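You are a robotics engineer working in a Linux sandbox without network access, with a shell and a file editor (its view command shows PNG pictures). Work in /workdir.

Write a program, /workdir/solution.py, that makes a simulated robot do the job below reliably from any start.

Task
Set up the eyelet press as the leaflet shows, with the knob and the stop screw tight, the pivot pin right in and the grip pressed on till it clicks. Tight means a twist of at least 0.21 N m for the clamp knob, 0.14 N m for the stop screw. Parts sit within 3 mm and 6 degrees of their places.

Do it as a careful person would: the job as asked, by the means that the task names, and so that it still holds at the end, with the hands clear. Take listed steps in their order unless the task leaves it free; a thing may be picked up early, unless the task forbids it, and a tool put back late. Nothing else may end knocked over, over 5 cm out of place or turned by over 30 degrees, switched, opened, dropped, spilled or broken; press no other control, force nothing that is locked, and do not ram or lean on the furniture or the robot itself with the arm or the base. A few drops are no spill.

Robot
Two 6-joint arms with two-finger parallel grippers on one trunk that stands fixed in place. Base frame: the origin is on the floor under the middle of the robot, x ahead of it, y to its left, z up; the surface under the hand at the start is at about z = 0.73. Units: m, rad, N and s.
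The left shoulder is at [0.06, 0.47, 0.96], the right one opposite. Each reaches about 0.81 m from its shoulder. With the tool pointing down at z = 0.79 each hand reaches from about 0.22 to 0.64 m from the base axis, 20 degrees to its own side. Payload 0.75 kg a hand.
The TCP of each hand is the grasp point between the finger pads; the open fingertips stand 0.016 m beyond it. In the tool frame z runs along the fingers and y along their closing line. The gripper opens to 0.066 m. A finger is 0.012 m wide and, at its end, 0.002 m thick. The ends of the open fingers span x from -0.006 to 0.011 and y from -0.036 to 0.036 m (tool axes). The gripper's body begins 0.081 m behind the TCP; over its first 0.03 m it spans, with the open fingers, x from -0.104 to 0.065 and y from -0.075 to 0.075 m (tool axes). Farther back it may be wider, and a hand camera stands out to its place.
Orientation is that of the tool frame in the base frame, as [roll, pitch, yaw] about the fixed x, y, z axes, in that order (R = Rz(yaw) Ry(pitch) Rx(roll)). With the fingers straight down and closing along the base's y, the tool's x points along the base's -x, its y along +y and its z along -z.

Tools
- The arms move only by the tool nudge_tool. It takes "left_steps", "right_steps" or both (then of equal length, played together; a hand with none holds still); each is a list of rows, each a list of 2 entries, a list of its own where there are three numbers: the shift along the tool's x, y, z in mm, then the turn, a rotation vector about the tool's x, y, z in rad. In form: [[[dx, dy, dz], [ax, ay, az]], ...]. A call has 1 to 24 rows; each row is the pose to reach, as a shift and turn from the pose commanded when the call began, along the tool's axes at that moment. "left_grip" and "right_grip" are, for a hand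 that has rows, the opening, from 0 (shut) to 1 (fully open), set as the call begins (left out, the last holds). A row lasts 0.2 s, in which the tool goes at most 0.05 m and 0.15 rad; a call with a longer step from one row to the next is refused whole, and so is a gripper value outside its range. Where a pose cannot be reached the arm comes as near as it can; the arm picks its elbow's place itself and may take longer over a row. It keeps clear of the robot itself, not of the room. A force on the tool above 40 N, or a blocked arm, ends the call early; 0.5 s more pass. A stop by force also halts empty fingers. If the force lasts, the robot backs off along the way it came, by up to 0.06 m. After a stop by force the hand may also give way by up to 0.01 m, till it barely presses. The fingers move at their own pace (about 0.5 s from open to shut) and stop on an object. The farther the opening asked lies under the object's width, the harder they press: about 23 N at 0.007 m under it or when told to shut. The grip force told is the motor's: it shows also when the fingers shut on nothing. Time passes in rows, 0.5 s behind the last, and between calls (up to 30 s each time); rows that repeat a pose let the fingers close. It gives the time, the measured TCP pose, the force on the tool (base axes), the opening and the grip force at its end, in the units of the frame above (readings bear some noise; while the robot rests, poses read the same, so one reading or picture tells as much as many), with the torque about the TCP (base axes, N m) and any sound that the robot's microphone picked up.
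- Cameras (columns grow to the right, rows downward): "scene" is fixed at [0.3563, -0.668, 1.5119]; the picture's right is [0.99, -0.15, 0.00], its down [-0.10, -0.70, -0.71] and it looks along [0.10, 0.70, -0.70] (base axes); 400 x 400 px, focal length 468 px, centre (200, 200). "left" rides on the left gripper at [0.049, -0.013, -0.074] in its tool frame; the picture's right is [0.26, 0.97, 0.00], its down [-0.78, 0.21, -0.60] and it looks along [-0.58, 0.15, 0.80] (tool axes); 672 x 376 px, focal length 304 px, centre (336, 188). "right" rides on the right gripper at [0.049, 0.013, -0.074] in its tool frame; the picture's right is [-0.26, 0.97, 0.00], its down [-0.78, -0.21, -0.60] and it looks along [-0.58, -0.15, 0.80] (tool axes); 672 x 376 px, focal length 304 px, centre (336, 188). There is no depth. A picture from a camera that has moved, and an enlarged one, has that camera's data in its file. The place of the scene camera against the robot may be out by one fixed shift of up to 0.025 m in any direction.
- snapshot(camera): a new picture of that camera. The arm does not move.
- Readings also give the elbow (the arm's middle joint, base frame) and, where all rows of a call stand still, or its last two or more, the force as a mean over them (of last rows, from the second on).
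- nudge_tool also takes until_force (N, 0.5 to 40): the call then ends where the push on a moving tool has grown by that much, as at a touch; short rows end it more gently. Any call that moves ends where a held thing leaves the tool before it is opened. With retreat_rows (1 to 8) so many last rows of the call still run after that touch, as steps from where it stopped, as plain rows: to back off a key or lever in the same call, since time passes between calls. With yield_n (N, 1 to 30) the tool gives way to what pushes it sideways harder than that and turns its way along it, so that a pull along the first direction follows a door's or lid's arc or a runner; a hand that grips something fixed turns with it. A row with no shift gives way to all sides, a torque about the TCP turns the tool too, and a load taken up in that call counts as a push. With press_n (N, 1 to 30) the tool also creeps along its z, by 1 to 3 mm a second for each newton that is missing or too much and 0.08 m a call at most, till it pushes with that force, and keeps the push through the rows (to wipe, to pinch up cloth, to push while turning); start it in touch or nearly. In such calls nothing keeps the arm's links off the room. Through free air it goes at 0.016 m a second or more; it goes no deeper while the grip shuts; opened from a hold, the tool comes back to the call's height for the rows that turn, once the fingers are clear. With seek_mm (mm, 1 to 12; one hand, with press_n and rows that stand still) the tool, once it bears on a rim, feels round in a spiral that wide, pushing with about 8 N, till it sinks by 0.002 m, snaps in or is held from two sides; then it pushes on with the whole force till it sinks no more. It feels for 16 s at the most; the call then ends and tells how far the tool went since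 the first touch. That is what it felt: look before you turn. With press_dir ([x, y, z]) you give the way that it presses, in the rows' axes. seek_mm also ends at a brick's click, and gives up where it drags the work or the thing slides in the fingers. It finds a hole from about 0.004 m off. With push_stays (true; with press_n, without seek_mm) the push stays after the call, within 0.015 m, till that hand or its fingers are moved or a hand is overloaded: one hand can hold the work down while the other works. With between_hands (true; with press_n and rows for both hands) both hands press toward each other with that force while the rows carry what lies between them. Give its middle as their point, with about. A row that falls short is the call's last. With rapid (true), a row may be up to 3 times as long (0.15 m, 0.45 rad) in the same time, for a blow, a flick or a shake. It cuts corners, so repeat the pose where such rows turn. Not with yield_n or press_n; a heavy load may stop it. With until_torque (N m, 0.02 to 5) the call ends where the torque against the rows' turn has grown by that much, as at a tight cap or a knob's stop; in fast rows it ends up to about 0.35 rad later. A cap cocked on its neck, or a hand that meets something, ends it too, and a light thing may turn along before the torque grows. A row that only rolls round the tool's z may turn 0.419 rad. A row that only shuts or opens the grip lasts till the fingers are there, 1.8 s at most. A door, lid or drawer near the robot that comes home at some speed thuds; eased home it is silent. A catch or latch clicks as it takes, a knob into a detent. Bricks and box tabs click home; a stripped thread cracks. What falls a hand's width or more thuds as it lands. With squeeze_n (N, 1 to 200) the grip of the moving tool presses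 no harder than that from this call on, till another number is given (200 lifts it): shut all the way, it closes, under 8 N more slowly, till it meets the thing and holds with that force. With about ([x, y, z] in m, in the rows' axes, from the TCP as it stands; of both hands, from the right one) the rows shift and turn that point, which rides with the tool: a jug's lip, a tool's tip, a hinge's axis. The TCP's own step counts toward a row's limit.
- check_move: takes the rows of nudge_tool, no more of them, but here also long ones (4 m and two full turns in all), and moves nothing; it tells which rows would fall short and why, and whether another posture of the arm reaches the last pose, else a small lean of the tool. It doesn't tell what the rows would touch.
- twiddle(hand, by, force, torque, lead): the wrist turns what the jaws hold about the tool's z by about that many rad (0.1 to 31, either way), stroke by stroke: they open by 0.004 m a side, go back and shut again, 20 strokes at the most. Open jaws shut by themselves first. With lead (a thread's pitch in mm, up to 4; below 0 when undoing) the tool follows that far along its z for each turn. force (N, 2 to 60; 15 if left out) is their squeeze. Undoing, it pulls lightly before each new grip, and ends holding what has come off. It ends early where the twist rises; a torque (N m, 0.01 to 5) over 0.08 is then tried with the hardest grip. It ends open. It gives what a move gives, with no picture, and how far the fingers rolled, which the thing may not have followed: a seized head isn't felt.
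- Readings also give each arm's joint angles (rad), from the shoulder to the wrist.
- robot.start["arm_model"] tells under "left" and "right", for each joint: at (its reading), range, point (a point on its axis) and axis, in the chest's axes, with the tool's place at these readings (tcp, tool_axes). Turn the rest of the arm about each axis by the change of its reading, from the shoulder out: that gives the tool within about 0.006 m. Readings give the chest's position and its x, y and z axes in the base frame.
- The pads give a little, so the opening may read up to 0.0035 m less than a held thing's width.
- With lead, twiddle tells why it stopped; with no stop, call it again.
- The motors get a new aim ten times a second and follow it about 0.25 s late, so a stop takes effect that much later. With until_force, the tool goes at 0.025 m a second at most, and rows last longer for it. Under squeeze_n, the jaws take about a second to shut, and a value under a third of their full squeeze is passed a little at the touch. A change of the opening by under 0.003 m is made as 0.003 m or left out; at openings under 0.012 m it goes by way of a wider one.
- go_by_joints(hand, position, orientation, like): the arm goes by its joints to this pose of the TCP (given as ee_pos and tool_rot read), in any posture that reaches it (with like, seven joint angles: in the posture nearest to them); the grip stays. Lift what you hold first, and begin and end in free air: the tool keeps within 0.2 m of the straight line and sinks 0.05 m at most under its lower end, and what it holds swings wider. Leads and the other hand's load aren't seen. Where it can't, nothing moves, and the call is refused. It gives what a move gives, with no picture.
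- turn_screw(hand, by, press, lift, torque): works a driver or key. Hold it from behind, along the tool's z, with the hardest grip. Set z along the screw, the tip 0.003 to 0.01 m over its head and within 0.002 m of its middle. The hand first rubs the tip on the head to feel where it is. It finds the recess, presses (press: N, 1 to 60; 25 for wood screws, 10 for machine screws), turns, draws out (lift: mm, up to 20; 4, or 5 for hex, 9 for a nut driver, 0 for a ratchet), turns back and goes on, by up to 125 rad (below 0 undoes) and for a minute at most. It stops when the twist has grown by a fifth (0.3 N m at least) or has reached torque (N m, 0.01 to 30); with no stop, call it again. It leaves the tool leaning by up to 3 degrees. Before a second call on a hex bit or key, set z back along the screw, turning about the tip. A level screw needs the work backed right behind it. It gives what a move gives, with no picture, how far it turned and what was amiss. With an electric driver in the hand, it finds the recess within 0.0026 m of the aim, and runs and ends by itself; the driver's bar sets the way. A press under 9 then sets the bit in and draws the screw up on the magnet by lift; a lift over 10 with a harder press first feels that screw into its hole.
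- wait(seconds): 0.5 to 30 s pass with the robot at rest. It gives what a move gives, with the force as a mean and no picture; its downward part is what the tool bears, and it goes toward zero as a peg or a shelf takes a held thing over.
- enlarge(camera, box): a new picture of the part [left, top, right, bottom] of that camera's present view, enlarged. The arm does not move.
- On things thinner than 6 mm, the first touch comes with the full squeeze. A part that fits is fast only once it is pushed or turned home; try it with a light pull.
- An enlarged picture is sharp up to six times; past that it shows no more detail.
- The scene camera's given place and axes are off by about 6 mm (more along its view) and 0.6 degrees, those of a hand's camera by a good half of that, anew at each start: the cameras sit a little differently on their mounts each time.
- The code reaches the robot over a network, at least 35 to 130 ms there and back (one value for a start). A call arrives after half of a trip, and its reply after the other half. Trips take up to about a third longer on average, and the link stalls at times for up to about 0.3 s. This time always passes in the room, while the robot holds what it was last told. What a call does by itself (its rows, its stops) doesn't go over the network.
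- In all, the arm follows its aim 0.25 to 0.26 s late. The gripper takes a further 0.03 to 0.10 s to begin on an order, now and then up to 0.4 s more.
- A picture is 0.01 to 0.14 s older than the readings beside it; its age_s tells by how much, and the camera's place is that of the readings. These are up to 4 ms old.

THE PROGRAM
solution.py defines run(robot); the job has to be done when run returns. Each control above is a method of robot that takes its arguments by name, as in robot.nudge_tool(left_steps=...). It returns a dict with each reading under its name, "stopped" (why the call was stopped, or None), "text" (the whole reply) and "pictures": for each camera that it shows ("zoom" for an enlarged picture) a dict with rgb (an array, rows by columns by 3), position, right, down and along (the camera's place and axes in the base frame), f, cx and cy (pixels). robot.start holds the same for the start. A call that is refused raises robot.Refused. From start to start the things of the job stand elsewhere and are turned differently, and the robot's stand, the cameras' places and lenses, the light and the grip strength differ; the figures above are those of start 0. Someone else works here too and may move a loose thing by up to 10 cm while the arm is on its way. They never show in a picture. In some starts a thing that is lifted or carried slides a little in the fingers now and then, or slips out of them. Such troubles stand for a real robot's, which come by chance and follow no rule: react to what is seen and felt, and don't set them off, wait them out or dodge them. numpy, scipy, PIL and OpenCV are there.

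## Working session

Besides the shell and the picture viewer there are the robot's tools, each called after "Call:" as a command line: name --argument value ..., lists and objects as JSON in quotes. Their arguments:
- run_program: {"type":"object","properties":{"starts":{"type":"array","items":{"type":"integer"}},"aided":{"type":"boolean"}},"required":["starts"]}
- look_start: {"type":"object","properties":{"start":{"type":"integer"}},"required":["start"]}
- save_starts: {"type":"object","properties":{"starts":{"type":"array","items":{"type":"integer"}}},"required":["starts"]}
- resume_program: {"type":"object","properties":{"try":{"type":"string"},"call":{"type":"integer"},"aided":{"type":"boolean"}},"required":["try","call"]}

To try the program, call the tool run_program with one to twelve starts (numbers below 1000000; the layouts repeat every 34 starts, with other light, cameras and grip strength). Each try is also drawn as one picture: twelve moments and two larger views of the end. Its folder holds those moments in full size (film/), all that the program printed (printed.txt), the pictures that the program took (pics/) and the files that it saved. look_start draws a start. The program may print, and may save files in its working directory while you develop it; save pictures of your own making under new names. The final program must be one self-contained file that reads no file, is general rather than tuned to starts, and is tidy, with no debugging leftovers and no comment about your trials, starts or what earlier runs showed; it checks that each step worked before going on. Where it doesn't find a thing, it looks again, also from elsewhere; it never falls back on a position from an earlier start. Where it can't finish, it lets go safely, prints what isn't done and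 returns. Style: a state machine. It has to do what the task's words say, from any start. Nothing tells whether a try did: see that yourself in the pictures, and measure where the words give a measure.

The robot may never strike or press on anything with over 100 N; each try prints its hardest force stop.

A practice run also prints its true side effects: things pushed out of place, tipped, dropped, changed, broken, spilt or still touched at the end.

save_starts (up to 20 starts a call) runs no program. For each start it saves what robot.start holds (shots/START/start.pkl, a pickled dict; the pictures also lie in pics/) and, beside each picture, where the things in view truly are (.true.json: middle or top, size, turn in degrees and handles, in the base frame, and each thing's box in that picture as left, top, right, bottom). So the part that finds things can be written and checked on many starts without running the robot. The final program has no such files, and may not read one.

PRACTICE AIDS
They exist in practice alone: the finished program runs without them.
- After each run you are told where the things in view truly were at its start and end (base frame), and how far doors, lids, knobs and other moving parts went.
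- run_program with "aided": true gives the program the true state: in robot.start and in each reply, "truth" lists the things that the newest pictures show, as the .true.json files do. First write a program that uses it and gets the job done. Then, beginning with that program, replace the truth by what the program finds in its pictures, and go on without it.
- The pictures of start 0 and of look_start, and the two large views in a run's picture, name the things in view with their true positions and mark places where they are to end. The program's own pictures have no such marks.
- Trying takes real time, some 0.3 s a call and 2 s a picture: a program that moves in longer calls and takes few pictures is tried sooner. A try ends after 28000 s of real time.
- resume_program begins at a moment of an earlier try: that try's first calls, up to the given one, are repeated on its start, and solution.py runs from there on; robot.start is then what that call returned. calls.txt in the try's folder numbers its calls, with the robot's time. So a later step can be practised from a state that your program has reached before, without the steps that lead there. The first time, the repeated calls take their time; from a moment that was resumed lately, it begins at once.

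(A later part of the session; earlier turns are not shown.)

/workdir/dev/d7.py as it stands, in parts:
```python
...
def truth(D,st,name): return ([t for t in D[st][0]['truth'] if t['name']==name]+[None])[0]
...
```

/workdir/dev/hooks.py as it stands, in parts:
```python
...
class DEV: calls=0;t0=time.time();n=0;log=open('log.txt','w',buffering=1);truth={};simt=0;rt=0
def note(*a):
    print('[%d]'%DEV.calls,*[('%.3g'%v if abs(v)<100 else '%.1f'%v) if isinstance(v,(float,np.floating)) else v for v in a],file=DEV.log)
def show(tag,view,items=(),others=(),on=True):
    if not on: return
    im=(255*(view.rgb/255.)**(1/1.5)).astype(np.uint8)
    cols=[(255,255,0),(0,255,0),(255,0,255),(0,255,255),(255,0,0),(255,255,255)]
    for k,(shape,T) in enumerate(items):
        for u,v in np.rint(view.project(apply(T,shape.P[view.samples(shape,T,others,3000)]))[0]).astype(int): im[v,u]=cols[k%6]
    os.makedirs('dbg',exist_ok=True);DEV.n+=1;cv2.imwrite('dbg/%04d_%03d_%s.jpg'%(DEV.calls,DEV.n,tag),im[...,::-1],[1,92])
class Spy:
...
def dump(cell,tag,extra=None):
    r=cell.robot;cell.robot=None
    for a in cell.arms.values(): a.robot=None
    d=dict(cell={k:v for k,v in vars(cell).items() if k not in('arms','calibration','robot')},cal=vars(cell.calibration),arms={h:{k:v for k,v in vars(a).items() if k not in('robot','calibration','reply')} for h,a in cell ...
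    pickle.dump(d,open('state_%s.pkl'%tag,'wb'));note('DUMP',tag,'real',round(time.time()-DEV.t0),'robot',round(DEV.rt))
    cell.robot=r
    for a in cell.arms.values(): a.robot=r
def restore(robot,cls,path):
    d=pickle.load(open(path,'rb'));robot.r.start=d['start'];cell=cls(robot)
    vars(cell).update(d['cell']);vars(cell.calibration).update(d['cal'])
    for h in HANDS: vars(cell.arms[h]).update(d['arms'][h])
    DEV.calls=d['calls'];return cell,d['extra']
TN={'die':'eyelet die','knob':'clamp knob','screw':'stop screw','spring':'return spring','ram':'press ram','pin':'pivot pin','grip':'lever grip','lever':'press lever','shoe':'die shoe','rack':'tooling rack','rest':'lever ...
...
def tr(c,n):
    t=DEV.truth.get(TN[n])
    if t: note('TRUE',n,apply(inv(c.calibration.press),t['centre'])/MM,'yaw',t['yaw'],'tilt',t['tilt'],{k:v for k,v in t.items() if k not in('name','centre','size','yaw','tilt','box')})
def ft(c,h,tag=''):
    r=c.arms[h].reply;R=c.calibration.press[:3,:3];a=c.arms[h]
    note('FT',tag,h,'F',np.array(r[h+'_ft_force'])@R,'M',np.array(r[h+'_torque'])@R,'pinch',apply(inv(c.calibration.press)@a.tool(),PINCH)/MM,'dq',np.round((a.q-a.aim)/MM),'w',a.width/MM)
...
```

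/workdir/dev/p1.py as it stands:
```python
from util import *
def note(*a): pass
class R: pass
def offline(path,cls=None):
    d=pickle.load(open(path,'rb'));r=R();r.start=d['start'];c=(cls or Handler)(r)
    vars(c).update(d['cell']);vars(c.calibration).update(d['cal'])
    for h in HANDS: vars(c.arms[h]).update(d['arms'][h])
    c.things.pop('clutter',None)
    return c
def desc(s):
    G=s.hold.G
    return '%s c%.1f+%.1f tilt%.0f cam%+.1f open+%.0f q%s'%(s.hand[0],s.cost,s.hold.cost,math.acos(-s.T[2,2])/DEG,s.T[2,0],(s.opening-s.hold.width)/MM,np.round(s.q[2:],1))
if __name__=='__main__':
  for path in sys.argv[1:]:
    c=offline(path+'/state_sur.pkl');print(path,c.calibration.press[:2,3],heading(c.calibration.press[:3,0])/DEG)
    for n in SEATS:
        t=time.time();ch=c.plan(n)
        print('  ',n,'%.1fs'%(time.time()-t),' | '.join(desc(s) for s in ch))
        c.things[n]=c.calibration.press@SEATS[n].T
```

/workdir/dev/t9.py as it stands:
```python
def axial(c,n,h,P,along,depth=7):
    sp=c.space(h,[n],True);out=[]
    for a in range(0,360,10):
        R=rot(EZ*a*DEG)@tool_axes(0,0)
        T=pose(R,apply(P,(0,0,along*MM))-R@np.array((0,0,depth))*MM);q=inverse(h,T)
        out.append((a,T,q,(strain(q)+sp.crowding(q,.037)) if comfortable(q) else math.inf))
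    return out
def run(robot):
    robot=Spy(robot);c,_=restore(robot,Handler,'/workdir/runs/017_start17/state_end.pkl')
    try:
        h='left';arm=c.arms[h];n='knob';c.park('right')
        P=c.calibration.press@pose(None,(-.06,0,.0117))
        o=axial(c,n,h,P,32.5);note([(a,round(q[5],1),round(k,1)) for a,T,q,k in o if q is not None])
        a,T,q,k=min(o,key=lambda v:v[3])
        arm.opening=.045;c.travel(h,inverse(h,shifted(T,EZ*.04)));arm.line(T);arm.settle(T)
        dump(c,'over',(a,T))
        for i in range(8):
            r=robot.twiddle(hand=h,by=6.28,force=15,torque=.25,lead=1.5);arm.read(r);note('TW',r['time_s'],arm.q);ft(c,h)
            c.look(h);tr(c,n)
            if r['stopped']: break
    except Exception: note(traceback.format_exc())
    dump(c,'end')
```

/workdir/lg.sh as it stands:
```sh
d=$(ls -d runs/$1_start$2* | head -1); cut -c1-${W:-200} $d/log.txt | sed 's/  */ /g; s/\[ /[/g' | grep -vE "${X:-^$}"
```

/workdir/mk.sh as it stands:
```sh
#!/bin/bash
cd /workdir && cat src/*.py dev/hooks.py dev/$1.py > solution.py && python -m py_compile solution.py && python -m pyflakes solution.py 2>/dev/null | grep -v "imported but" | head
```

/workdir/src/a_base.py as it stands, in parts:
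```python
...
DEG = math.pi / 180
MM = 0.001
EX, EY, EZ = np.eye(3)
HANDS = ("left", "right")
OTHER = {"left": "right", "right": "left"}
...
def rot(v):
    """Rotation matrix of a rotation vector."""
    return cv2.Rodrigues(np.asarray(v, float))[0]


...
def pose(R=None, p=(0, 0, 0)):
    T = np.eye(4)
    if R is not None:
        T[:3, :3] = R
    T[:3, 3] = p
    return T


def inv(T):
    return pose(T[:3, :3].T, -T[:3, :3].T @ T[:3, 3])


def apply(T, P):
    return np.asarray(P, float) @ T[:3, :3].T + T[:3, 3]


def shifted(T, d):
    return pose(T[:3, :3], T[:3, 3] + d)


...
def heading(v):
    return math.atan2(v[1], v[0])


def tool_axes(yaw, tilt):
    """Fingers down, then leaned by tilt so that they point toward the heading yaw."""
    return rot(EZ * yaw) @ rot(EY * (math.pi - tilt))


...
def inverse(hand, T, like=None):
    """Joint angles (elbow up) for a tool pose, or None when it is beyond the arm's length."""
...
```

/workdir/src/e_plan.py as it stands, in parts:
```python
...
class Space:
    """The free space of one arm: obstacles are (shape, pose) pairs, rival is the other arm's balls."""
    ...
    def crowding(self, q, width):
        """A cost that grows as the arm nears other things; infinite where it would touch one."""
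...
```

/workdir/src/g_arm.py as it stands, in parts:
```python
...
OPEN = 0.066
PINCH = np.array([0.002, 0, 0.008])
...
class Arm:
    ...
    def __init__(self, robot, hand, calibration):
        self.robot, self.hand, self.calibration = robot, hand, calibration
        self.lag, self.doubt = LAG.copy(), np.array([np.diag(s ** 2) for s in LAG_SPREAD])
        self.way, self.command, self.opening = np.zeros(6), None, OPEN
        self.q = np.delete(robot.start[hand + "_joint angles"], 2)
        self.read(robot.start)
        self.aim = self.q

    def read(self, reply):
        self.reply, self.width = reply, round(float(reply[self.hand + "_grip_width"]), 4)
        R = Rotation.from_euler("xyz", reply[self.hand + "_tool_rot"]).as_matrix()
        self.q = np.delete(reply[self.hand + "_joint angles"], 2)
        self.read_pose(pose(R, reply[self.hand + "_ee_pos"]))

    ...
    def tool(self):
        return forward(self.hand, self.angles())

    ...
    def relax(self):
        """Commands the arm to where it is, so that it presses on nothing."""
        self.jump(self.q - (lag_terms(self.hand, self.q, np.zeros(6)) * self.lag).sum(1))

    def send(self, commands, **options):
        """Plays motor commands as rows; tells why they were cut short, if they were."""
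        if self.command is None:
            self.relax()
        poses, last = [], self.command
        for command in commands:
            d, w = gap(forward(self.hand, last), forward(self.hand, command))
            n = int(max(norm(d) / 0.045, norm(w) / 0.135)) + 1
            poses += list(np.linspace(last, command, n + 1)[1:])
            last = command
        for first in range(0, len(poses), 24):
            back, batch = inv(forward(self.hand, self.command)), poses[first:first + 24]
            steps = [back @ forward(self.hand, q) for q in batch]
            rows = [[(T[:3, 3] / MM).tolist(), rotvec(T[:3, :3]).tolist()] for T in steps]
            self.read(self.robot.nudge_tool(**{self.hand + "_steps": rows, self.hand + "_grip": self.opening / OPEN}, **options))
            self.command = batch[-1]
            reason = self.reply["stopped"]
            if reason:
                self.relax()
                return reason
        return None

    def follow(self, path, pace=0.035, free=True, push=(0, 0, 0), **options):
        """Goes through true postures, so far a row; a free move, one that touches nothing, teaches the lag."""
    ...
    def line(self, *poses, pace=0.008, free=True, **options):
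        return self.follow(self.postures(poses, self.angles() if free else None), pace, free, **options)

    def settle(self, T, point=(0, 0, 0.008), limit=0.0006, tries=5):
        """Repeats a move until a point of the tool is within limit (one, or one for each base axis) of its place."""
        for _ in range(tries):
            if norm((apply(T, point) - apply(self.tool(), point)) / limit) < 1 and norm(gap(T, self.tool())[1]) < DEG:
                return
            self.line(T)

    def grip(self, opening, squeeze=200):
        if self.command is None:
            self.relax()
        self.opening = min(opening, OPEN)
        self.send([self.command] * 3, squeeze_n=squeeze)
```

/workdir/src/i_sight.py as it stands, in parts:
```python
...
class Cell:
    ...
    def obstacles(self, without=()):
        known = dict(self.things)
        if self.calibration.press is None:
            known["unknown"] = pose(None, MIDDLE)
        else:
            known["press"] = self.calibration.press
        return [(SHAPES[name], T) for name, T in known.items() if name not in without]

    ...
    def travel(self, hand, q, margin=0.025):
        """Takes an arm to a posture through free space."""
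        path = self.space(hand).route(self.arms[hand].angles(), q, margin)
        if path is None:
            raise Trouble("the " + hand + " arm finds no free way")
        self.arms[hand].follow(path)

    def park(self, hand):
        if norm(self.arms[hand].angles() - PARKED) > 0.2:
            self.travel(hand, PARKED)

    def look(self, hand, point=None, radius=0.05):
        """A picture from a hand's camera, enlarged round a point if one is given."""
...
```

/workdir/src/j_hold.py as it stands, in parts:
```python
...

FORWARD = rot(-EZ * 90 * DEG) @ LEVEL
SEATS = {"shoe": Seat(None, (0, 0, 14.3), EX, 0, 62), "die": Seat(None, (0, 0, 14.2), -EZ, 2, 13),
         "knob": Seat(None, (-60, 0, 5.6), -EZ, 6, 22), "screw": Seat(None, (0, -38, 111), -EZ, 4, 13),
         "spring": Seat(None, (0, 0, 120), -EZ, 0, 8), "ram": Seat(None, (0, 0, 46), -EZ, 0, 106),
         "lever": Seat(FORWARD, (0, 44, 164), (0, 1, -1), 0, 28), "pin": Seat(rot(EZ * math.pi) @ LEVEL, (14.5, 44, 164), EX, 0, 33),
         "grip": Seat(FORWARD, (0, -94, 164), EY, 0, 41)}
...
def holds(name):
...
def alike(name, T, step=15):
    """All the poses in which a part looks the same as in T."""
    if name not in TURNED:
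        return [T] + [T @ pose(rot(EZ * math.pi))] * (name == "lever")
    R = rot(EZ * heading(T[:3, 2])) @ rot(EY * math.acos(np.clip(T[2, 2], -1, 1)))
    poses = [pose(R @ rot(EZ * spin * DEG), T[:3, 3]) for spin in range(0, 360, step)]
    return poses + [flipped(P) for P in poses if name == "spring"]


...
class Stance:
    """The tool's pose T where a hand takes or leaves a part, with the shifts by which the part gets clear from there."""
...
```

View /workdir/runs/018_start17/film.png

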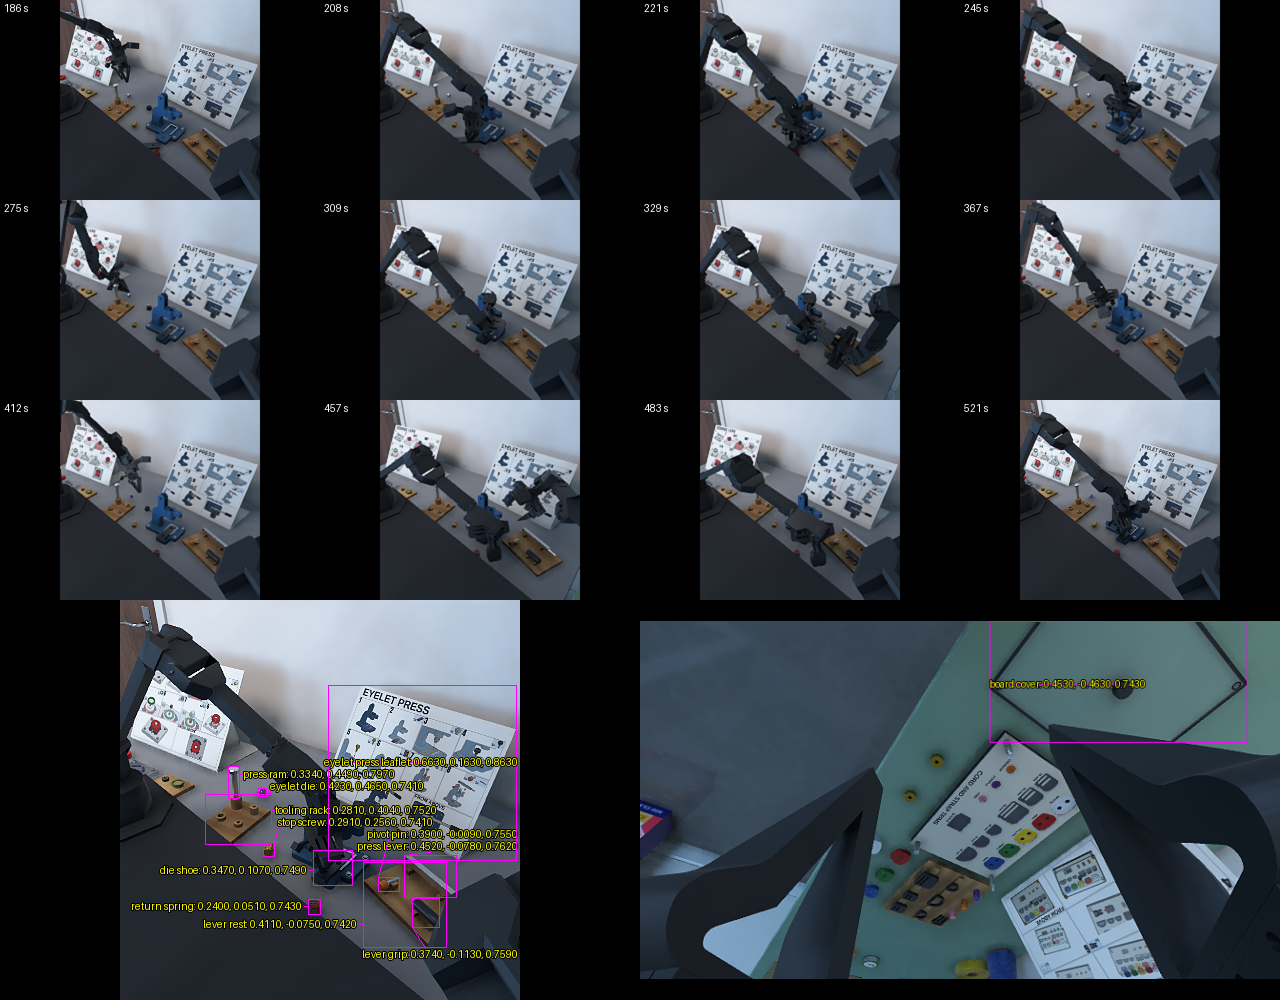

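```bash
cd /workdir && paste <(cut -c1-40 runs/017_start17/calls.txt) <(cut -c1-40 runs/018_start17/calls.txt) | awk 'NR<4 || (NR>86 && NR<135) || NR>210'; cat runs/018_start17/printed.txt | head
```

```text
1 0.9 s go_by_joints	1 0.9 s go_by_joints
2 6.3 s nudge_tool	2 6.3 s nudge_tool
3 9.3 s nudge_tool	3 9.3 s nudge_tool
87 182.9 s nudge_tool	87 182.9 s nudge_tool
88 186.1 s nudge_tool	88 186.1 s nudge_tool
89 186.3 s enlarge	89 186.3 s enlarge
90 192.4 s nudge_tool	90 192.4 s nudge_tool
91 197.0 s nudge_tool	91 197.0 s nudge_tool
92 197.2 s enlarge	92 197.2 s enlarge
93 199.7 s nudge_tool	93 199.7 s nudge_tool
94 199.8 s enlarge	94 199.8 s enlarge
95 202.4 s nudge_tool	95 202.4 s nudge_tool
96 203.8 s nudge_tool	96 203.8 s nudge_tool
97 205.2 s nudge_tool	97 205.2 s nudge_tool
98 208.5 s nudge_tool	98 208.5 s nudge_tool
99 208.6 s enlarge	99 208.6 s enlarge
100 214.2 s nudge_tool	100 214.2 s nudge_tool
101 218.7 s nudge_tool	101 218.7 s nudge_tool
102 218.8 s snapshot	102 218.8 s snapshot
103 219.0 s enlarge	103 219.0 s enlarge
104 221.1 s nudge_tool	104 221.1 s nudge_tool
105 221.2 s snapshot	105 221.2 s snapshot
106 221.4 s enlarge	106 221.4 s enlarge
107 223.2 s nudge_tool	107 223.2 s nudge_tool
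108 224.9 s nudge_tool	108 224.9 s nudge_tool
109 226.3 s nudge_tool	109 226.3 s nudge_tool
110 227.7 s nudge_tool	110 227.7 s nudge_tool
111 230.4 s nudge_tool	111 230.4 s nudge_tool
112 232.8 s nudge_tool	112 232.8 s nudge_tool
113 235.7 s nudge_tool	113 235.7 s nudge_tool
114 238.5 s nudge_tool	114 238.5 s nudge_tool
115 239.9 s nudge_tool	115 239.9 s nudge_tool
116 240.1 s enlarge	116 240.1 s enlarge
117 241.0 s go_by_joints	117 241.0 s go_by_joints
118 242.4 s nudge_tool	118 242.4 s nudge_tool
119 245.2 s nudge_tool	119 245.2 s nudge_tool
120 245.3 s enlarge	120 245.3 s enlarge
121 253.8 s nudge_tool	121 253.8 s nudge_tool
122 259.2 s nudge_tool	122 259.2 s nudge_tool
123 262.7 s nudge_tool	123 262.7 s nudge_tool
124 262.8 s enlarge	124 262.8 s enlarge
125 266.7 s nudge_tool	125 266.7 s nudge_tool
126 266.8 s enlarge	126 266.8 s enlarge
127 269.7 s nudge_tool	127 269.7 s nudge_tool
128 271.1 s nudge_tool	128 271.1 s nudge_tool
129 272.6 s nudge_tool	129 272.6 s nudge_tool
130 276.4 s nudge_tool	130 275.0 s nudge_tool
131 276.6 s enlarge	131 275.1 s enlarge
132 283.6 s nudge_tool	132 282.1 s nudge_tool
133 289.0 s nudge_tool	133 287.7 s nudge_tool
134 294.4 s nudge_tool	134 293.1 s nudge_tool
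211 464.9 s nudge_tool	211 464.3 s nudge_tool
212 466.6 s nudge_tool	212 465.9 s nudge_tool
213 466.7 s enlarge	213 466.0 s enlarge
214 467.6 s go_by_joints	214 466.9 s go_by_joints
215 469.4 s nudge_tool	215 468.8 s nudge_tool
216 473.3 s nudge_tool	216 472.6 s nudge_tool
217 473.4 s enlarge	217 472.8 s enlarge
	218 478.3 s nudge_tool
	219 482.9 s nudge_tool
	220 488.5 s nudge_tool
	221 491.5 s nudge_tool
	222 494.6 s nudge_tool
	223 496.2 s nudge_tool
	224 497.8 s nudge_tool
	225 499.5 s nudge_tool
	226 501.1 s nudge_tool
	227 502.5 s nudge_tool
	228 521.1 s twiddle
	229 521.2 s snapshot
```

```bash
cd /workdir && sed -i 's/note(\[(a,round(q\[5\],1),round(k,1)) for a,T,q,k in o if q is not None\])/note(" ".join("%d:%.1f:%.0f"%(a,q[5],k) for a,T,q,k in o if k<99))/' dev/t9.py && ./mk.sh t9
```

```text
(no output)
```

Call:
resume_program --try "017_start17" --call 216 --aided true

```text
start 17: the program ran to its end; ended at 518 s after 12 calls; force stops 0; side effects: none; picture: runs/019_start17/film.png
truly, at the start (base frame, m): die shoe middle [0.242, 0.116, 0.735], turned 52.0 degrees; eyelet die middle [0.419, 0.479, 0.742], turned -79.0 degrees; return spring middle [0.24, 0.051, 0.743], turned -115.0 degrees; press ram middle [0.329, 0.451, 0.797], turned -72.0 degrees; press lever middle [0.452, -0.078, 0.762], turned 134.0 degrees; pivot pin middle [0.39, -0.009, 0.755], turned -101.0 degrees; clamp knob middle [0.426, 0.317, 0.744], turned 51.0 degrees; stop screw middle [0.291, 0.256, 0.741], turned 36.0 degrees; lever grip middle [0.374, -0.113, 0.759], turned -101.0 degrees; lever rest middle [0.411, -0.075, 0.742], turned -101.0 degrees; tooling rack middle [0.279, 0.405, 0.752], turned -72.0 degrees; eyelet press leaflet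 middle [0.663, 0.163, 0.863], turned -87.0 degrees
truly, at the end (base frame, m): die shoe middle [0.348, 0.107, 0.749], turned -78.0 degrees; eyelet die middle [0.383, 0.118, 0.762], turned -12.0 degrees; return spring middle [0.24, 0.051, 0.743], turned -115.0 degrees; press ram middle [0.33, 0.451, 0.797], turned -72.0 degrees; press lever middle [0.452, -0.078, 0.762], turned 134.0 degrees; pivot pin middle [0.39, -0.009, 0.755], turned -101.0 degrees; clamp knob middle [0.321, 0.102, 0.761], turned -151.0 degrees; stop screw middle [0.291, 0.256, 0.741], turned 36.0 degrees; lever grip middle [0.374, -0.113, 0.759], turned -101.0 degrees; lever rest middle [0.411, -0.075, 0.742], turned -101.0 degrees; tooling rack middle [0.279, 0.405, 0.752], turned -72.0 degrees; eyelet press leaflet middle [0.663, 0.163, 0.863], turned -87.0 degrees; board cover middle [0.453, -0.463, 0.743], turned 12.0 degrees
```

```bash
cd /workdir && W=600 bash lg.sh 019 17
```

```text
[219] 0:0.9:3 10:1.1:3
[227] DUMP over real 220 robot 16
[228] STOPPED twiddle the twist at the wrist rose to the torque asked for
[228] TEXT ['fingers rolled: 0.297', 'strokes: 2', 'stopped: the twist at the wrist rose to the torque asked for']
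[228] TW 517.4 [0.94 0.6 1.66 0.02 0.87 0.83]
[228] FT left F [1.8 -4.57 0.6 ] M [0.3 0.25 0.06] pinch [-61.65 0.74 43.06] dq [0. 1. -1. -2. 2. -293.] w 41.8
[229] TRUE knob [-61.74 -2.18 30.59] yaw -151.0 tilt 0 {'foot_top_z': [0.742, 0.781]}
[229] DUMP end real 229 robot 25
```

```bash
cd /workdir && cat >> src/j_hold.py <<'E'


def best_sweep(name, P, spaces, grips=None):
    """The stances, ten degrees apart and clockwise, of the longest easy stroke that turns a part which stands at P."""
    best = (math.inf, [])
    for hand, hold in grips or [(hand, hold) for hand in spaces for hold in holds(name) if hold.cost < 2.5]:
        ring = [Stance(hand, hold, A @ inv(hold.G), [EZ * 0.008], True) for A in alike(name, P, 10)[::-1]]
        costs = [s.cost + spaces[hand].crowding(s.q, hold.width + 0.012) if s.cost < best[0] else math.inf for s in ring]
        for first in range(36):
            worst = costs[first]
            for n in range(1, 15):
                last, worst = (first + n) % 36, max(worst, costs[(first + n) % 36])
                if worst == math.inf or np.abs(ring[last].q - ring[last - 1].q).max() > 0.5:
                    break
                if worst + 3 * hold.cost + 50 / n < best[0]:
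                    best = (worst + 3 * hold.cost + 50 / n, (ring * 2)[first:first + n + 1])
    return best[1]
E
cat > dev/p3.py <<'E'
from p1 import *
for path in sys.argv[1:]:
    c=offline(path+'/state_sur.pkl');print(path,c.calibration.press[:2,3],heading(c.calibration.press[:3,0])/DEG)
    for n in ('shoe','die','knob','screw'):
        c.things[n]=c.calibration.press@SEATS[n].T
        if n in('knob','screw'):
            t=time.time();sw=best_sweep(n,c.things[n],{h:Space(h,c.obstacles([n]),OPEN) for h in HANDS})
            print('  ',n,'%.1fs'%(time.time()-t),10*len(sw)-10,desc(sw[0]),'|',desc(sw[-1])) if sw else print(n,'none')
E
cd dev && python p3.py ../runs/014_start{17,0,9,2} ../runs/013_start{4,6,16}
```

```text
../runs/014_start17 [0.38 0.12] 11.798684791454685
   knob 1.2s 100 l c0.4+0.2 tilt30 cam-0.5 open+39 q[ 1.3 -0.4  1.4  2.5] | l c1.3+0.2 tilt30 cam-0.5 open+39 q[ 2.1 -1.1  0.3  1.6]
   screw 0.8s 140 l c0.1+0.0 tilt0 cam-0.0 open+45 q[ 1.2 -0.   1.3  1.2] | l c0.1+0.0 tilt0 cam-0.0 open+45 q[ 1.2  0.   1.3 -1.2]
../runs/014_start0 [ 0.55 -0.04] 13.712056576812934
   knob 0.5s 100 r c0.1+0.2 tilt30 cam-0.5 open+39 q[ 1.3  0.5  0.6 -0.9] | r c0.5+0.2 tilt30 cam-0.5 open+39 q[ 0.8 -0.6  1.2  1.6]
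   screw 0.3s 100 r c0.5+0.2 tilt30 cam-0.5 open+45 q[ 0.7  0.5  1.2 -1.2] | r c0.3+0.2 tilt30 cam-0.5 open+45 q[ 0.8 -0.5  1.2  1.1]
../runs/014_start9 [ 0.39 -0.06] 0.9184685798640845
   knob 1.0s 70 r c0.7+0.3 tilt40 cam-0.6 open+39 q[ 1.9 -1.2  0.6  2.1] | r c0.4+0.3 tilt40 cam-0.6 open+39 q[ 1.  -0.5  1.6  2.4]
   screw 0.8s 140 r c0.1+0.0 tilt0 cam-0.0 open+45 q[ 1.4  0.   1.2 -1.4] | r c0.1+0.0 tilt0 cam-0.0 open+45 q[ 1.4 -0.   1.2  1. ]
../runs/014_start2 [ 0.58 -0.03] 11.058402322819157
   knob 0.4s 90 r c0.1+0.2 tilt30 cam-0.5 open+39 q[ 1.1  0.4  0.7 -0.9] | r c1.0+0.2 tilt30 cam-0.5 open+39 q[ 0.7 -0.5  1.2  1.4]
   screw 0.3s 90 r c0.4+0.3 tilt40 cam-0.6 open+45 q[ 0.8  0.6  1.  -1.2] | r c0.6+0.3 tilt40 cam-0.6 open+45 q[ 0.7 -0.6  1.1  1.2]
../runs/013_start4 [0.51 0.02] -8.22296580424386
   knob 0.7s 90 l c0.4+0.2 tilt30 cam-0.5 open+39 q[ 0.8 -0.6  1.3  1.7] | l c0.3+0.2 tilt30 cam-0.5 open+39 q[ 1.5  0.3  0.4 -0.5]
   screw 0.4s 110 r c0.3+0.3 tilt40 cam-0.6 open+45 q[ 0.9  0.7  1.1 -1.4] | r c0.3+0.3 tilt40 cam-0.6 open+45 q[ 0.9 -0.7  1.1  1.4]
../runs/013_start6 [ 0.52 -0.08] -4.105708451949168
   knob 0.7s 90 r c0.6+0.2 tilt30 cam-0.5 open+39 q[ 1.6 -0.2  0.3  0.2] | r c0.7+0.2 tilt30 cam-0.5 open+39 q[ 0.8 -0.5  1.4  1.9]
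   screw 0.5s 140 r c0.4+0.0 tilt10 cam-0.2 open+45 q[ 0.8  0.2  1.4 -1.3] | r c0.3+0.0 tilt10 cam-0.2 open+45 q[ 0.8 -0.2  1.4  1.3]
../runs/013_start16 [0.4 0.1] 5.78645715201427
   knob 0.9s 100 l c0.3+0.2 tilt30 cam-0.5 open+39 q[ 1.2 -0.4  1.4  2.4] | l c1.2+0.2 tilt30 cam-0.5 open+39 q[ 2.  -1.   0.3  1.4]
   screw 0.8s 140 l c0.1+0.0 tilt0 cam-0.0 open+45 q[ 1.1 -0.   1.3  1.2] | l c0.1+0.0 tilt0 cam-0.0 open+45 q[ 1.1  0.   1.3 -1.2]
```

```bash
cd /workdir && cat > dev/t9.py <<'E'
def strokes(c,n,z,N,squeeze=lambda i:200,sw=None):
    P=c.calibration.press@SEATS[n].T
    sw=sw or best_sweep(n,P,{h:Space(h,c.obstacles([n]),OPEN) for h in HANDS});h=sw[0].hand;arm=c.arms[h];w=sw[0].hold.width
    c.park(OTHER[h]);arm.opening=w+.012;up=EZ*z
    c.travel(h,inverse(h,shifted(sw[0].T,up-sw[0].T[:3,2]*.04)));arm.line(shifted(sw[0].T,up));arm.settle(shifted(sw[0].T,up),PINCH,.001)
    c.look(h);tr(c,n);z0=DEV.truth[TN[n]]['centre'][2]
    for i in range(N):
        arm.grip(0,squeeze(i));w0=arm.width
        arm.line(*[shifted(s.T,up) for s in sw[1:]],pace=.03,free=False,push=-EZ*2);ft(c,h,'%d w0 %.1f ff %.0f'%(i,w0/MM,arm.reply[h+'_finger_force']))
        arm.grip(w+.012)
        arm.line(*[shifted(s.T,up) for s in sw[-2::-1]],pace=.04)
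        v=c.look(h,apply(P,(0,0,.03)),.035);show('turn',v);tr(c,n);up=EZ*(z+DEV.truth[TN[n]]['centre'][2]-z0)
def run(robot):
    robot=Spy(robot);c,_=restore(robot,Handler,'/workdir/runs/017_start17/state_end.pkl')
    try:
        strokes(c,'knob',.006,16,lambda i:10)
    except Exception: note(traceback.format_exc())
    dump(c,'end')
E
./mk.sh t9
```

```text
(no output)
```

Call:
resume_program --try "017_start17" --call 216 --aided true

```text
start 17: the program ran to its end; ended at 820 s after 118 calls; force stops 0; side effects: none; picture: runs/020_start17/film.png
truly, at the start (base frame, m): die shoe middle [0.242, 0.116, 0.735], turned 52.0 degrees; eyelet die middle [0.419, 0.479, 0.742], turned -79.0 degrees; return spring middle [0.24, 0.051, 0.743], turned -115.0 degrees; press ram middle [0.329, 0.451, 0.797], turned -72.0 degrees; press lever middle [0.452, -0.078, 0.762], turned 134.0 degrees; pivot pin middle [0.39, -0.009, 0.755], turned -101.0 degrees; clamp knob middle [0.426, 0.317, 0.744], turned 51.0 degrees; stop screw middle [0.291, 0.256, 0.741], turned 36.0 degrees; lever grip middle [0.374, -0.113, 0.759], turned -101.0 degrees; lever rest middle [0.411, -0.075, 0.742], turned -101.0 degrees; tooling rack middle [0.279, 0.405, 0.752], turned -72.0 degrees; eyelet press leaflet middle [0.663, 0.163, 0.863], turned -87.0 degrees
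truly, at the end (base frame, m): die shoe middle [0.348, 0.108, 0.749], turned -78.0 degrees; eyelet die middle [0.383, 0.118, 0.762], turned -11.0 degrees; return spring middle [0.24, 0.051, 0.743], turned -115.0 degrees; press ram middle [0.33, 0.451, 0.797], turned -72.0 degrees; press lever middle [0.452, -0.078, 0.762], turned 134.0 degrees; pivot pin middle [0.39, -0.009, 0.755], turned -101.0 degrees; clamp knob middle [0.321, 0.102, 0.757], turned 82.0 degrees; stop screw middle [0.291, 0.256, 0.741], turned 36.0 degrees; lever grip middle [0.374, -0.113, 0.759], turned -101.0 degrees; lever rest middle [0.411, -0.075, 0.742], turned -101.0 degrees; tooling rack middle [0.279, 0.405, 0.752], turned -72.0 degrees; eyelet press leaflet middle [0.663, 0.163, 0.863], turned -87.0 degrees; board cover middle [0.453, -0.463, 0.743], turned 12.0 degrees
```

```bash
cd /workdir && bash lg.sh 020 17 | sed 's/foot_top_z//'
```

```text
[223] TRUE knob [-61.74 -2.18 30.59] yaw -130.0 tilt 0 {'': [0.742, 0.781]}
[226] FT 0 w0 26.8 ff 10 left F [2.64 -12.81 -7.7 ] M [0.25 -0.08 0.26] pinch [-58.73 -0.4 40.67] dq [2. 9. -2. -29. 3. 28.] w 26.8
[230] TRUE knob [-61.74 -2.18 30.59] yaw 139.0 tilt 0 {'': [0.742, 0.781]}
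[233] FT 1 w0 27.2 ff 10 left F [-1.8 -6.16 -3.6 ] M [0.29 -0.27 0.14] pinch [-59.5 0.01 41.65] dq [1. 5. -1. -5. 3. 3.] w 26.8
[237] TRUE knob [-61.74 -2.18 30.59] yaw 40 tilt 0 {'': [0.742, 0.781]}
[240] FT 2 w0 26.8 ff 8 left F [0.65 -9.13 -5. ] M [0.21 -0.04 0.25] pinch [-59.6 0.51 42.85] dq [0. -0. 4. -10. -0. 9.] w 26.8
[244] TRUE knob [-61.74 -2.18 30.59] yaw -61 tilt 0 {'': [0.741, 0.78]}
[247] FT 3 w0 26.8 ff 10 left F [1.14 -8.72 -2.7 ] M [0.24 -0.08 0.31] pinch [-59.33 -0.44 43.59] dq [4. 1. -2. -6. 10. 8.] w 26.8
[251] TRUE knob [-61.74 -2.18 30.59] yaw -160.0 tilt 0 {'': [0.741, 0.78]}
[254] FT 4 w0 27.0 ff 9 left F [2.64 -14.75 -7.9 ] M [0.3 -0.19 0.34] pinch [-59.55 0.37 42.84] dq [-2. -1. 6. -22. -7. 12.] w 27
[258] TRUE knob [-61.74 -2.18 29.59] yaw 99 tilt 0 {'': [0.741, 0.78]}
[261] FT 5 w0 26.8 ff 10 left F [-0.74 -6.49 -2.2 ] M [0.29 -0.11 0.32] pinch [-59.32 0.14 42.48] dq [3. -0. 1. -11. 8. 13.] w 26.8
[265] TRUE knob [-61.74 -2.18 29.59] yaw 1 tilt 0 {'': [0.741, 0.78]}
[268] FT 6 w0 27.2 ff 8 left F [0.69 -8.42 -4.3 ] M [0.35 -0.2 0.28] pinch [-59.91 0.48 41.85] dq [1. -0. 3. -10. 1. 2.] w 27.2
[272] TRUE knob [-61.74 -2.18 29.59] yaw -99 tilt 0 {'': [0.74, 0.779]}
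[275] FT 7 w0 26.8 ff 9 left F [0.13 -10.14 -4.9 ] M [0.3 -0.18 0.33] pinch [-59.73 0.43 42.14] dq [0. -1. 4. -8. -1. 5.] w 26.8
[279] TRUE knob [-61.74 -2.18 29.59] yaw 161.0 tilt 0 {'': [0.74, 0.779]}
[282] FT 8 w0 27.2 ff 10 left F [2.49 -11.55 -6.5 ] M [0.2 -0.09 0.22] pinch [-59.3 -0.09 42.67] dq [1. -1. 2. -15. 2. 12.] w 26.8
[286] TRUE knob [-61.74 -2.18 28.59] yaw 62 tilt 0 {'': [0.74, 0.779]}
[289] FT 9 w0 26.8 ff 9 left F [2.07 -8.2 -7.6 ] M [0.22 -0.34 0.13] pinch [-59.23 0.05 42.12] dq [-3. -3. 2. 13. -3. -28.] w 26.8
[293] TRUE knob [-61.74 -2.18 28.59] yaw -39 tilt 0 {'': [0.739, 0.778]}
[296] FT 10 w0 26.8 ff 10 left F [2.36 -10.2 -4.7 ] M [0.14 -0.06 0.26] pinch [-59.61 -0.09 40.96] dq [2. 1. -0. -5. 5. 1.] w 26.8
[300] TRUE knob [-61.74 -2.18 28.59] yaw -138.0 tilt 0 {'': [0.739, 0.778]}
[303] FT 11 w0 27.0 ff 8 left F [1.68 -8.11 -5.9 ] M [0.29 -0.15 0.21] pinch [-59.62 0.45 41.24] dq [0. -1. 1. 4. 2. -17.] w 27
[307] TRUE knob [-61.74 -2.18 27.59] yaw 121.0 tilt 0 {'': [0.739, 0.778]}
[310] FT 12 w0 27.0 ff 8 left F [1.05 -7.68 -6.7 ] M [0.25 -0.31 0.13] pinch [-59.09 -0.29 40.62] dq [-2. -1. -1. 12. -1. -23.] w 27
[314] TRUE knob [-61.74 -2.18 27.59] yaw 22 tilt 0 {'': [0.739, 0.778]}
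[317] FT 13 w0 27.2 ff 10 left F [1.8 -7.02 -6.7 ] M [0.12 -0.24 0.12] pinch [-59.55 0.35 40.94] dq [-1. -4. 6. -13. -4. 4.] w 27
[321] TRUE knob [-61.74 -2.18 27.59] yaw -78 tilt 0 {'': [0.738, 0.777]}
[324] FT 14 w0 26.8 ff 8 left F [1.86 -12.14 -6.8 ] M [0.16 -0.23 0.16] pinch [-59.42 0.07 40.23] dq [-1. -1. 1. 6. -1. -15.] w 26.8
[328] TRUE knob [-61.74 -2.18 27.59] yaw -178.0 tilt 0 {'': [0.738, 0.777]}
[331] FT 15 w0 27.2 ff 8 left F [4.72 -16.51 -11.3 ] M [0.2 -0.3 0.18] pinch [-59.24 0.21 40.7 ] dq [-5. -4. 4. 6. -10. -19.] w 27.2
[335] TRUE knob [-61.74 -2.18 26.59] yaw 82 tilt 0 {'': [0.738, 0.777]}
[335] DUMP end real 255 robot 252
```

```bash
cd /workdir && python - <<'E'
import re
p='src/g_arm.py';s=open(p).read()
s=s.replace("self.way, self.command, self.opening = np.zeros(6), None, OPEN","self.way, self.command, self.opening, self.told = np.zeros(6), None, OPEN, OPEN")
s=s.replace("""        poses, last = [], self.command
        for command in commands:""","""        poses, last = [self.command] * (self.opening != self.told), self.command
        self.told = self.opening
        for command in commands:""").replace("[self.command] * (self.opening != self.told)","[self.command] * int(self.opening != self.told)")
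s=s.replace('"""Plays motor commands as rows; tells why they were cut short, if they were."""','"""Plays motor commands as rows, once the fingers have moved; tells why they were cut short, if they were."""')
s=s.replace("self.send([self.command] * 3, squeeze_n=squeeze)","self.send([self.command], squeeze_n=squeeze)")
open(p,'w').write(s)
p='src/j_hold.py';s=open(p).read()
s=s.replace("for spin in range(0, 360, step)]","for spin in np.arange(0, 360, step)]")
s=s.replace("The stances, ten degrees apart and clockwise, of","The stances, in clockwise order, of").replace("alike(name, P, 10)","alike(name, P, NOTCH)").replace("range(36)","range(len(ring))").replace("% 36","% len(ring)").replace("range(1, 15)","range(1, 19)").replace("50 / n","70 / n")
s=s.replace("FORWARD = rot","NOTCH = 7.5\nFORWARD = rot")
open(p,'w').write(s)
E
cat > dev/t9.py <<'E'
def strokes(c,n,z,N,squeeze=lambda i:200,sw=None,first=0):
    P=c.calibration.press@SEATS[n].T
    sw=sw or best_sweep(n,P,{h:Space(h,c.obstacles([n]),OPEN) for h in HANDS});h=sw[0].hand;arm=c.arms[h];w=sw[0].hold.width
    note('SWEEP',len(sw),sw[0].T[2,2])
    c.park(OTHER[h]);arm.opening=w+.012;up=EZ*z
    c.travel(h,inverse(h,shifted(sw[0].T,up-sw[0].T[:3,2]*.04)));arm.line(shifted(sw[0].T,up));arm.settle(shifted(sw[0].T,up),PINCH,.001)
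    for i in range(N):
        arm.opening=0
        arm.follow([inverse(h,shifted(s.T,up)) for s in sw[1:]],pace=1,free=False,push=-EZ*2,squeeze_n=squeeze(i))
        if i>=first: ft(c,h,'%d ff %.0f'%(i,arm.reply[h+'_finger_force']))
        arm.opening=w+.012;up=EZ*max(0,up[2]-(len(sw)-1)*NOTCH/360*MM)
        arm.follow([inverse(h,shifted(s.T,up)) for s in sw[-2::-1]],pace=1)
        if i>=first: v=c.look(h,apply(P,(0,0,.03)),.035);show('turn',v);note('yaw',DEV.truth[TN[n]]['yaw'],DEV.truth[TN[n]]['foot_top_z'],arm.reply['time_s'])
def run(robot):
    robot=Spy(robot);c,_=restore(robot,Handler,'/workdir/runs/017_start17/state_end.pkl')
    try:
        strokes(c,'knob',.006,38,lambda i:6 if i<27 else [8,10,12,15,18,22,26,200,200,200,200][i-27],first=17)
    except Exception: note(traceback.format_exc())
    dump(c,'end')
E
./mk.sh t9
```

```text
(no output)
```

Call:
resume_program --try "017_start17" --call 216 --aided true

```text
start 17: the program ran to its end; ended at 924 s after 107 calls; force stops 0; side effects: none; picture: runs/021_start17/film.png
truly, at the start (base frame, m): die shoe middle [0.242, 0.116, 0.735], turned 52.0 degrees; eyelet die middle [0.419, 0.479, 0.742], turned -79.0 degrees; return spring middle [0.24, 0.051, 0.743], turned -115.0 degrees; press ram middle [0.329, 0.451, 0.797], turned -72.0 degrees; press lever middle [0.452, -0.078, 0.762], turned 134.0 degrees; pivot pin middle [0.39, -0.009, 0.755], turned -101.0 degrees; clamp knob middle [0.426, 0.317, 0.744], turned 51.0 degrees; stop screw middle [0.291, 0.256, 0.741], turned 36.0 degrees; lever grip middle [0.374, -0.113, 0.759], turned -101.0 degrees; lever rest middle [0.411, -0.075, 0.742], turned -101.0 degrees; tooling rack middle [0.279, 0.405, 0.752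], turned -72.0 degrees; eyelet press leaflet middle [0.663, 0.163, 0.863], turned -87.0 degrees
truly, at the end (base frame, m): die shoe middle [0.348, 0.107, 0.749], turned -78.0 degrees; eyelet die middle [0.383, 0.118, 0.762], turned -11.0 degrees; return spring middle [0.24, 0.051, 0.743], turned -115.0 degrees; press ram middle [0.33, 0.451, 0.797], turned -72.0 degrees; press lever middle [0.452, -0.078, 0.762], turned 134.0 degrees; pivot pin middle [0.39, -0.009, 0.755], turned -101.0 degrees; clamp knob middle [0.321, 0.102, 0.755], turned -162.0 degrees; stop screw middle [0.291, 0.256, 0.741], turned 36.0 degrees; lever grip middle [0.374, -0.113, 0.759], turned -101.0 degrees; lever rest middle [0.411, -0.075, 0.742], turned -101.0 degrees; tooling rack middle [0.279, 0.405, 0.752], turned -72.0 degrees; eyelet press leaflet middle [0.663, 0.163, 0.863], turned -87.0 degrees; board cover middle [0.453, -0.463, 0.743], turned 12.0 degrees
```

```bash
cd /workdir && bash lg.sh 021 17 | sed 's/foot_top_z//'
```

```text
[217] SWEEP 15 -0.866
[262] FT 17 ff 8 left F [1.21 -9.35 -5.1 ] M [0.18 -0.09 0.32] pinch [-58.97 -0.39 38.05] dq [1. 2. -1. -7. 3. 10.] w 27
[264] yaw 170.0 [0.737, 0.776] 703.4
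[265] FT 18 ff 4 left F [1.74 -9.76 -6.1 ] M [0.21 -0.1 0.31] pinch [-58.96 0.08 37.45] dq [2. 3. -3. 7. 9. -7.] w 27.2
[267] yaw 70 [0.737, 0.776] 714.7
[268] FT 19 ff 8 left F [0.6 -9.83 -4.7 ] M [0.24 -0.13 0.33] pinch [-59.67 0.27 37.95] dq [1. -1. 2. -4. 2. 4.] w 27.2
[270] yaw -35 [0.736, 0.775] 725.7
[271] FT 20 ff 6 left F [2.69 -10.57 -6. ] M [0.2 -0.12 0.4 ] pinch [-58.43 -0.7 36.85] dq [-0. 4. -4. -1. 5. 7.] w 27.2
[273] yaw -129.0 [0.736, 0.775] 736.5
[274] FT 21 ff 5 left F [2.98 -11.66 -5.6 ] M [0.25 -0.12 0.36] pinch [-59.23 -0.07 36.45] dq [-0. 2. 1. -16. -0. 20.] w 27.2
[276] yaw -130.0 [0.736, 0.775] 747.8
[277] FT 22 ff 5 left F [3.5 -10.13 -2.2 ] M [0.21 -0.3 0.18] pinch [-59.37 -0.18 37.53] dq [-1. -1. -1. 10. 1. -13.] w 27.2
[279] yaw -131.0 [0.736, 0.775] 759.0
[280] FT 23 ff 5 left F [1.49 -9. -5.4 ] M [0.29 -0.29 0.18] pinch [-59.48 0.25 38.13] dq [0. -3. 1. 12. 3. -10.] w 27.2
[282] yaw -131.0 [0.736, 0.775] 770.3
[283] FT 24 ff 5 left F [3.65 -10.88 -8.1 ] M [0.22 -0.27 0.17] pinch [-59.51 0.13 37.43] dq [-1. -2. 3. -5. -2. -3.] w 27.2
[285] yaw -131.0 [0.736, 0.775] 781.8
[286] FT 25 ff 5 left F [2.09 -10.04 -5.8 ] M [0.23 -0.19 0.34] pinch [-58.1 -1.01 36.65] dq [-2. 4. -3. -11. -0. 13.] w 27.2
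[288] yaw -132.0 [0.736, 0.775] 792.6
[289] FT 26 ff 5 left F [1.81 -10.9 -7.6 ] M [0.25 -0.25 0.16] pinch [-58.57 -0.84 37.34] dq [-1. 2. -5. 16. 5. -17.] w 27.2
[291] yaw -132.0 [0.736, 0.775] 804.1
[292] FT 27 ff 8 left F [3.04 -11.87 -7.4 ] M [0.18 -0.12 0.39] pinch [-58.34 -0.66 37.75] dq [-2. -0. -1. -6. 0. 14.] w 27
[294] yaw -133.0 [0.736, 0.775] 815.3
[295] FT 28 ff 8 left F [3.01 -12.48 -6.6 ] M [0.2 -0.13 0.4 ] pinch [-57.58 -1.41 37.14] dq [-3. 4. -6. 2. 1. 3.] w 27
[297] yaw -134.0 [0.736, 0.775] 826.8
[298] FT 29 ff 10 left F [4.98 -13.81 -9. ] M [0.12 -0.23 0.18] pinch [-59.05 -0.2 37.35] dq [-1. -0. 2. -13. -1. 10.] w 26.8
[300] yaw -135.0 [0.736, 0.775] 838.0
[301] FT 30 ff 13 left F [2.87 -12.65 -5.3 ] M [0.2 -0.08 0.41] pinch [-57.75 -1.21 37.04] dq [-4. 3. -3. -8. -2. 18.] w 26.8
[303] yaw -139.0 [0.736, 0.775] 848.9
[304] FT 31 ff 16 left F [2.51 -11.97 -6.8 ] M [0.15 -0.03 0.47] pinch [-57.7 -1.19 37.17] dq [-0. 4. -6. -3. 8. 20.] w 26.8
[306] yaw -143.0 [0.736, 0.775] 860.0
[307] FT 32 ff 19 left F [4.15 -14.86 -7.4 ] M [0.25 -0.12 0.58] pinch [-57.93 -1.05 37.84] dq [-3. 1. -4. 8. 2. 13.] w 26.4
[309] yaw -146.0 [0.736, 0.775] 871.1
[310] FT 33 ff 26 left F [1.26 -10.58 -7. ] M [0.15 -0.15 0.4 ] pinch [-59.26 -0.01 37.22] dq [-1. -0. -1. 16. 2. 2.] w 26.4
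[312] yaw -151.0 [0.736, 0.775] 882.2
[313] FT 34 ff 33 left F [1.49 -11.96 -8.8 ] M [0.24 -0.26 0.4 ] pinch [-57.69 -1.41 37.14] dq [-4. 3. -5. -1. -1. 11.] w 26.4
[315] yaw -158.0 [0.736, 0.775] 892.4
[316] FT 35 ff 33 left F [2.73 -12.83 -7.1 ] M [0.16 -0.06 0.65] pinch [-59.43 -0. 37.55] dq [2. -0. -1. 8. 7. 21.] w 26.4
[318] yaw -160.0 [0.736, 0.775] 902.9
[319] FT 36 ff 33 left F [0.95 -8.68 -5.7 ] M [0.31 -0.25 0.62] pinch [-58.84 -0.44 38.03] dq [-2. -2. -2. 13. 1. 13.] w 26.4
[321] yaw -161.0 [0.736, 0.775] 913.6
[322] FT 37 ff 33 left F [2.28 -13.04 -7.1 ] M [0.16 -0.01 0.7 ] pinch [-59.08 -0.17 37.63] dq [-0. -0. -3. 20. 5. 13.] w 26.4
[324] yaw -162.0 [0.736, 0.775] 924.2
[324] DUMP end real 376 robot 372
```

```bash
cd /workdir
python - <<'E'
s=open('/workdir/dev/t9.py').read()
s=s[:s.index('def run')]+'''
def ladder(c,n,h,a0,a1,along,w):
    arm=c.arms[h];P=c.calibration.press@SEATS[n].T
    def at_(a):
        R=rot(EZ*a*DEG)@tool_axes(0,0);return pose(R,apply(P,(0,0,along*MM))-R@np.array((2,0,7))*MM)
    arm.opening=w+.012;arm.line(shifted(arm.tool(),-arm.tool()[:3,2]*.04))
    c.travel(h,inverse(h,shifted(at_(a0),EZ*.03)));arm.line(at_(a0));arm.settle(at_(a0))
    for lim,op in [(.05,1),(.3,1),(.05,0),(.1,0),(.15,0),(.15,0),(.2,0),(.2,0),(.25,0),(.25,0),(.3,0),(.3,0),(.35,0),(.4,0),(1,0),(1,0),(1,1)]:
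        arm.grip(op*(w+.012));m0=arm.reply[h+'_torque'][2];q0=arm.q[5]
        rows=[[[0,0,0],[0,0,(a0-a1)*DEG*(k+1)/12]] for k in range(12)]
        r=c.robot.nudge_tool(**{h+'_steps':rows,'until_torque':lim});arm.read(r);q1=arm.q[5];arm.relax();arm.grip(w+.012);arm.line(at_(a0));c.look(h)
        note('LAD',lim,op,'M',m0,r[h+'_torque'][2],'rolled',(q1-q0)/DEG,'yaw',DEV.truth[TN[n]]['yaw'])
def run(robot):
    robot=Spy(robot);c,_=restore(robot,Handler,'/workdir/runs/017_start17/state_end.pkl')
    try:
        strokes(c,'knob',.006,22,lambda i:200 if i<18 else 6,first=20)
        ladder(c,'knob','left',12,-2,32.5,.027)
    except Exception: note(traceback.format_exc())
    dump(c,'end')
'''
open('/workdir/dev/t9.py','w').write(s)
E
./mk.sh t9
```

```text
(no output)
```

Call:
resume_program --try "017_start17" --call 216 --aided true

```text
start 17: the program ran to its end; ended at 881 s after 162 calls; force stops 0; side effects: none; picture: runs/022_start17/film.png
truly, at the start (base frame, m): die shoe middle [0.242, 0.116, 0.735], turned 52.0 degrees; eyelet die middle [0.419, 0.479, 0.742], turned -79.0 degrees; return spring middle [0.24, 0.051, 0.743], turned -115.0 degrees; press ram middle [0.329, 0.451, 0.797], turned -72.0 degrees; press lever middle [0.452, -0.078, 0.762], turned 134.0 degrees; pivot pin middle [0.39, -0.009, 0.755], turned -101.0 degrees; clamp knob middle [0.426, 0.317, 0.744], turned 51.0 degrees; stop screw middle [0.291, 0.256, 0.741], turned 36.0 degrees; lever grip middle [0.374, -0.113, 0.759], turned -101.0 degrees; lever rest middle [0.411, -0.075, 0.742], turned -101.0 degrees; tooling rack middle [0.279, 0.405, 0.752], turned -72.0 degrees; eyelet press leaflet middle [0.663, 0.163, 0.863], turned -87.0 degrees
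truly, at the end (base frame, m): die shoe middle [0.348, 0.107, 0.749], turned -78.0 degrees; eyelet die middle [0.383, 0.118, 0.762], turned -11.0 degrees; return spring middle [0.24, 0.051, 0.743], turned -115.0 degrees; press ram middle [0.33, 0.451, 0.797], turned -72.0 degrees; press lever middle [0.452, -0.078, 0.762], turned 134.0 degrees; pivot pin middle [0.39, -0.009, 0.755], turned -101.0 degrees; clamp knob middle [0.321, 0.102, 0.755], turned -163.0 degrees; stop screw middle [0.291, 0.256, 0.741], turned 36.0 degrees; lever grip middle [0.374, -0.113, 0.759], turned -101.0 degrees; lever rest middle [0.411, -0.075, 0.742], turned -101.0 degrees; tooling rack middle [0.279, 0.405, 0.752], turned -72.0 degrees; eyelet press leaflet middle [0.663, 0.163, 0.863], turned -87.0 degrees; board cover middle [0.453, -0.463, 0.743], turned 12.0 degrees
```

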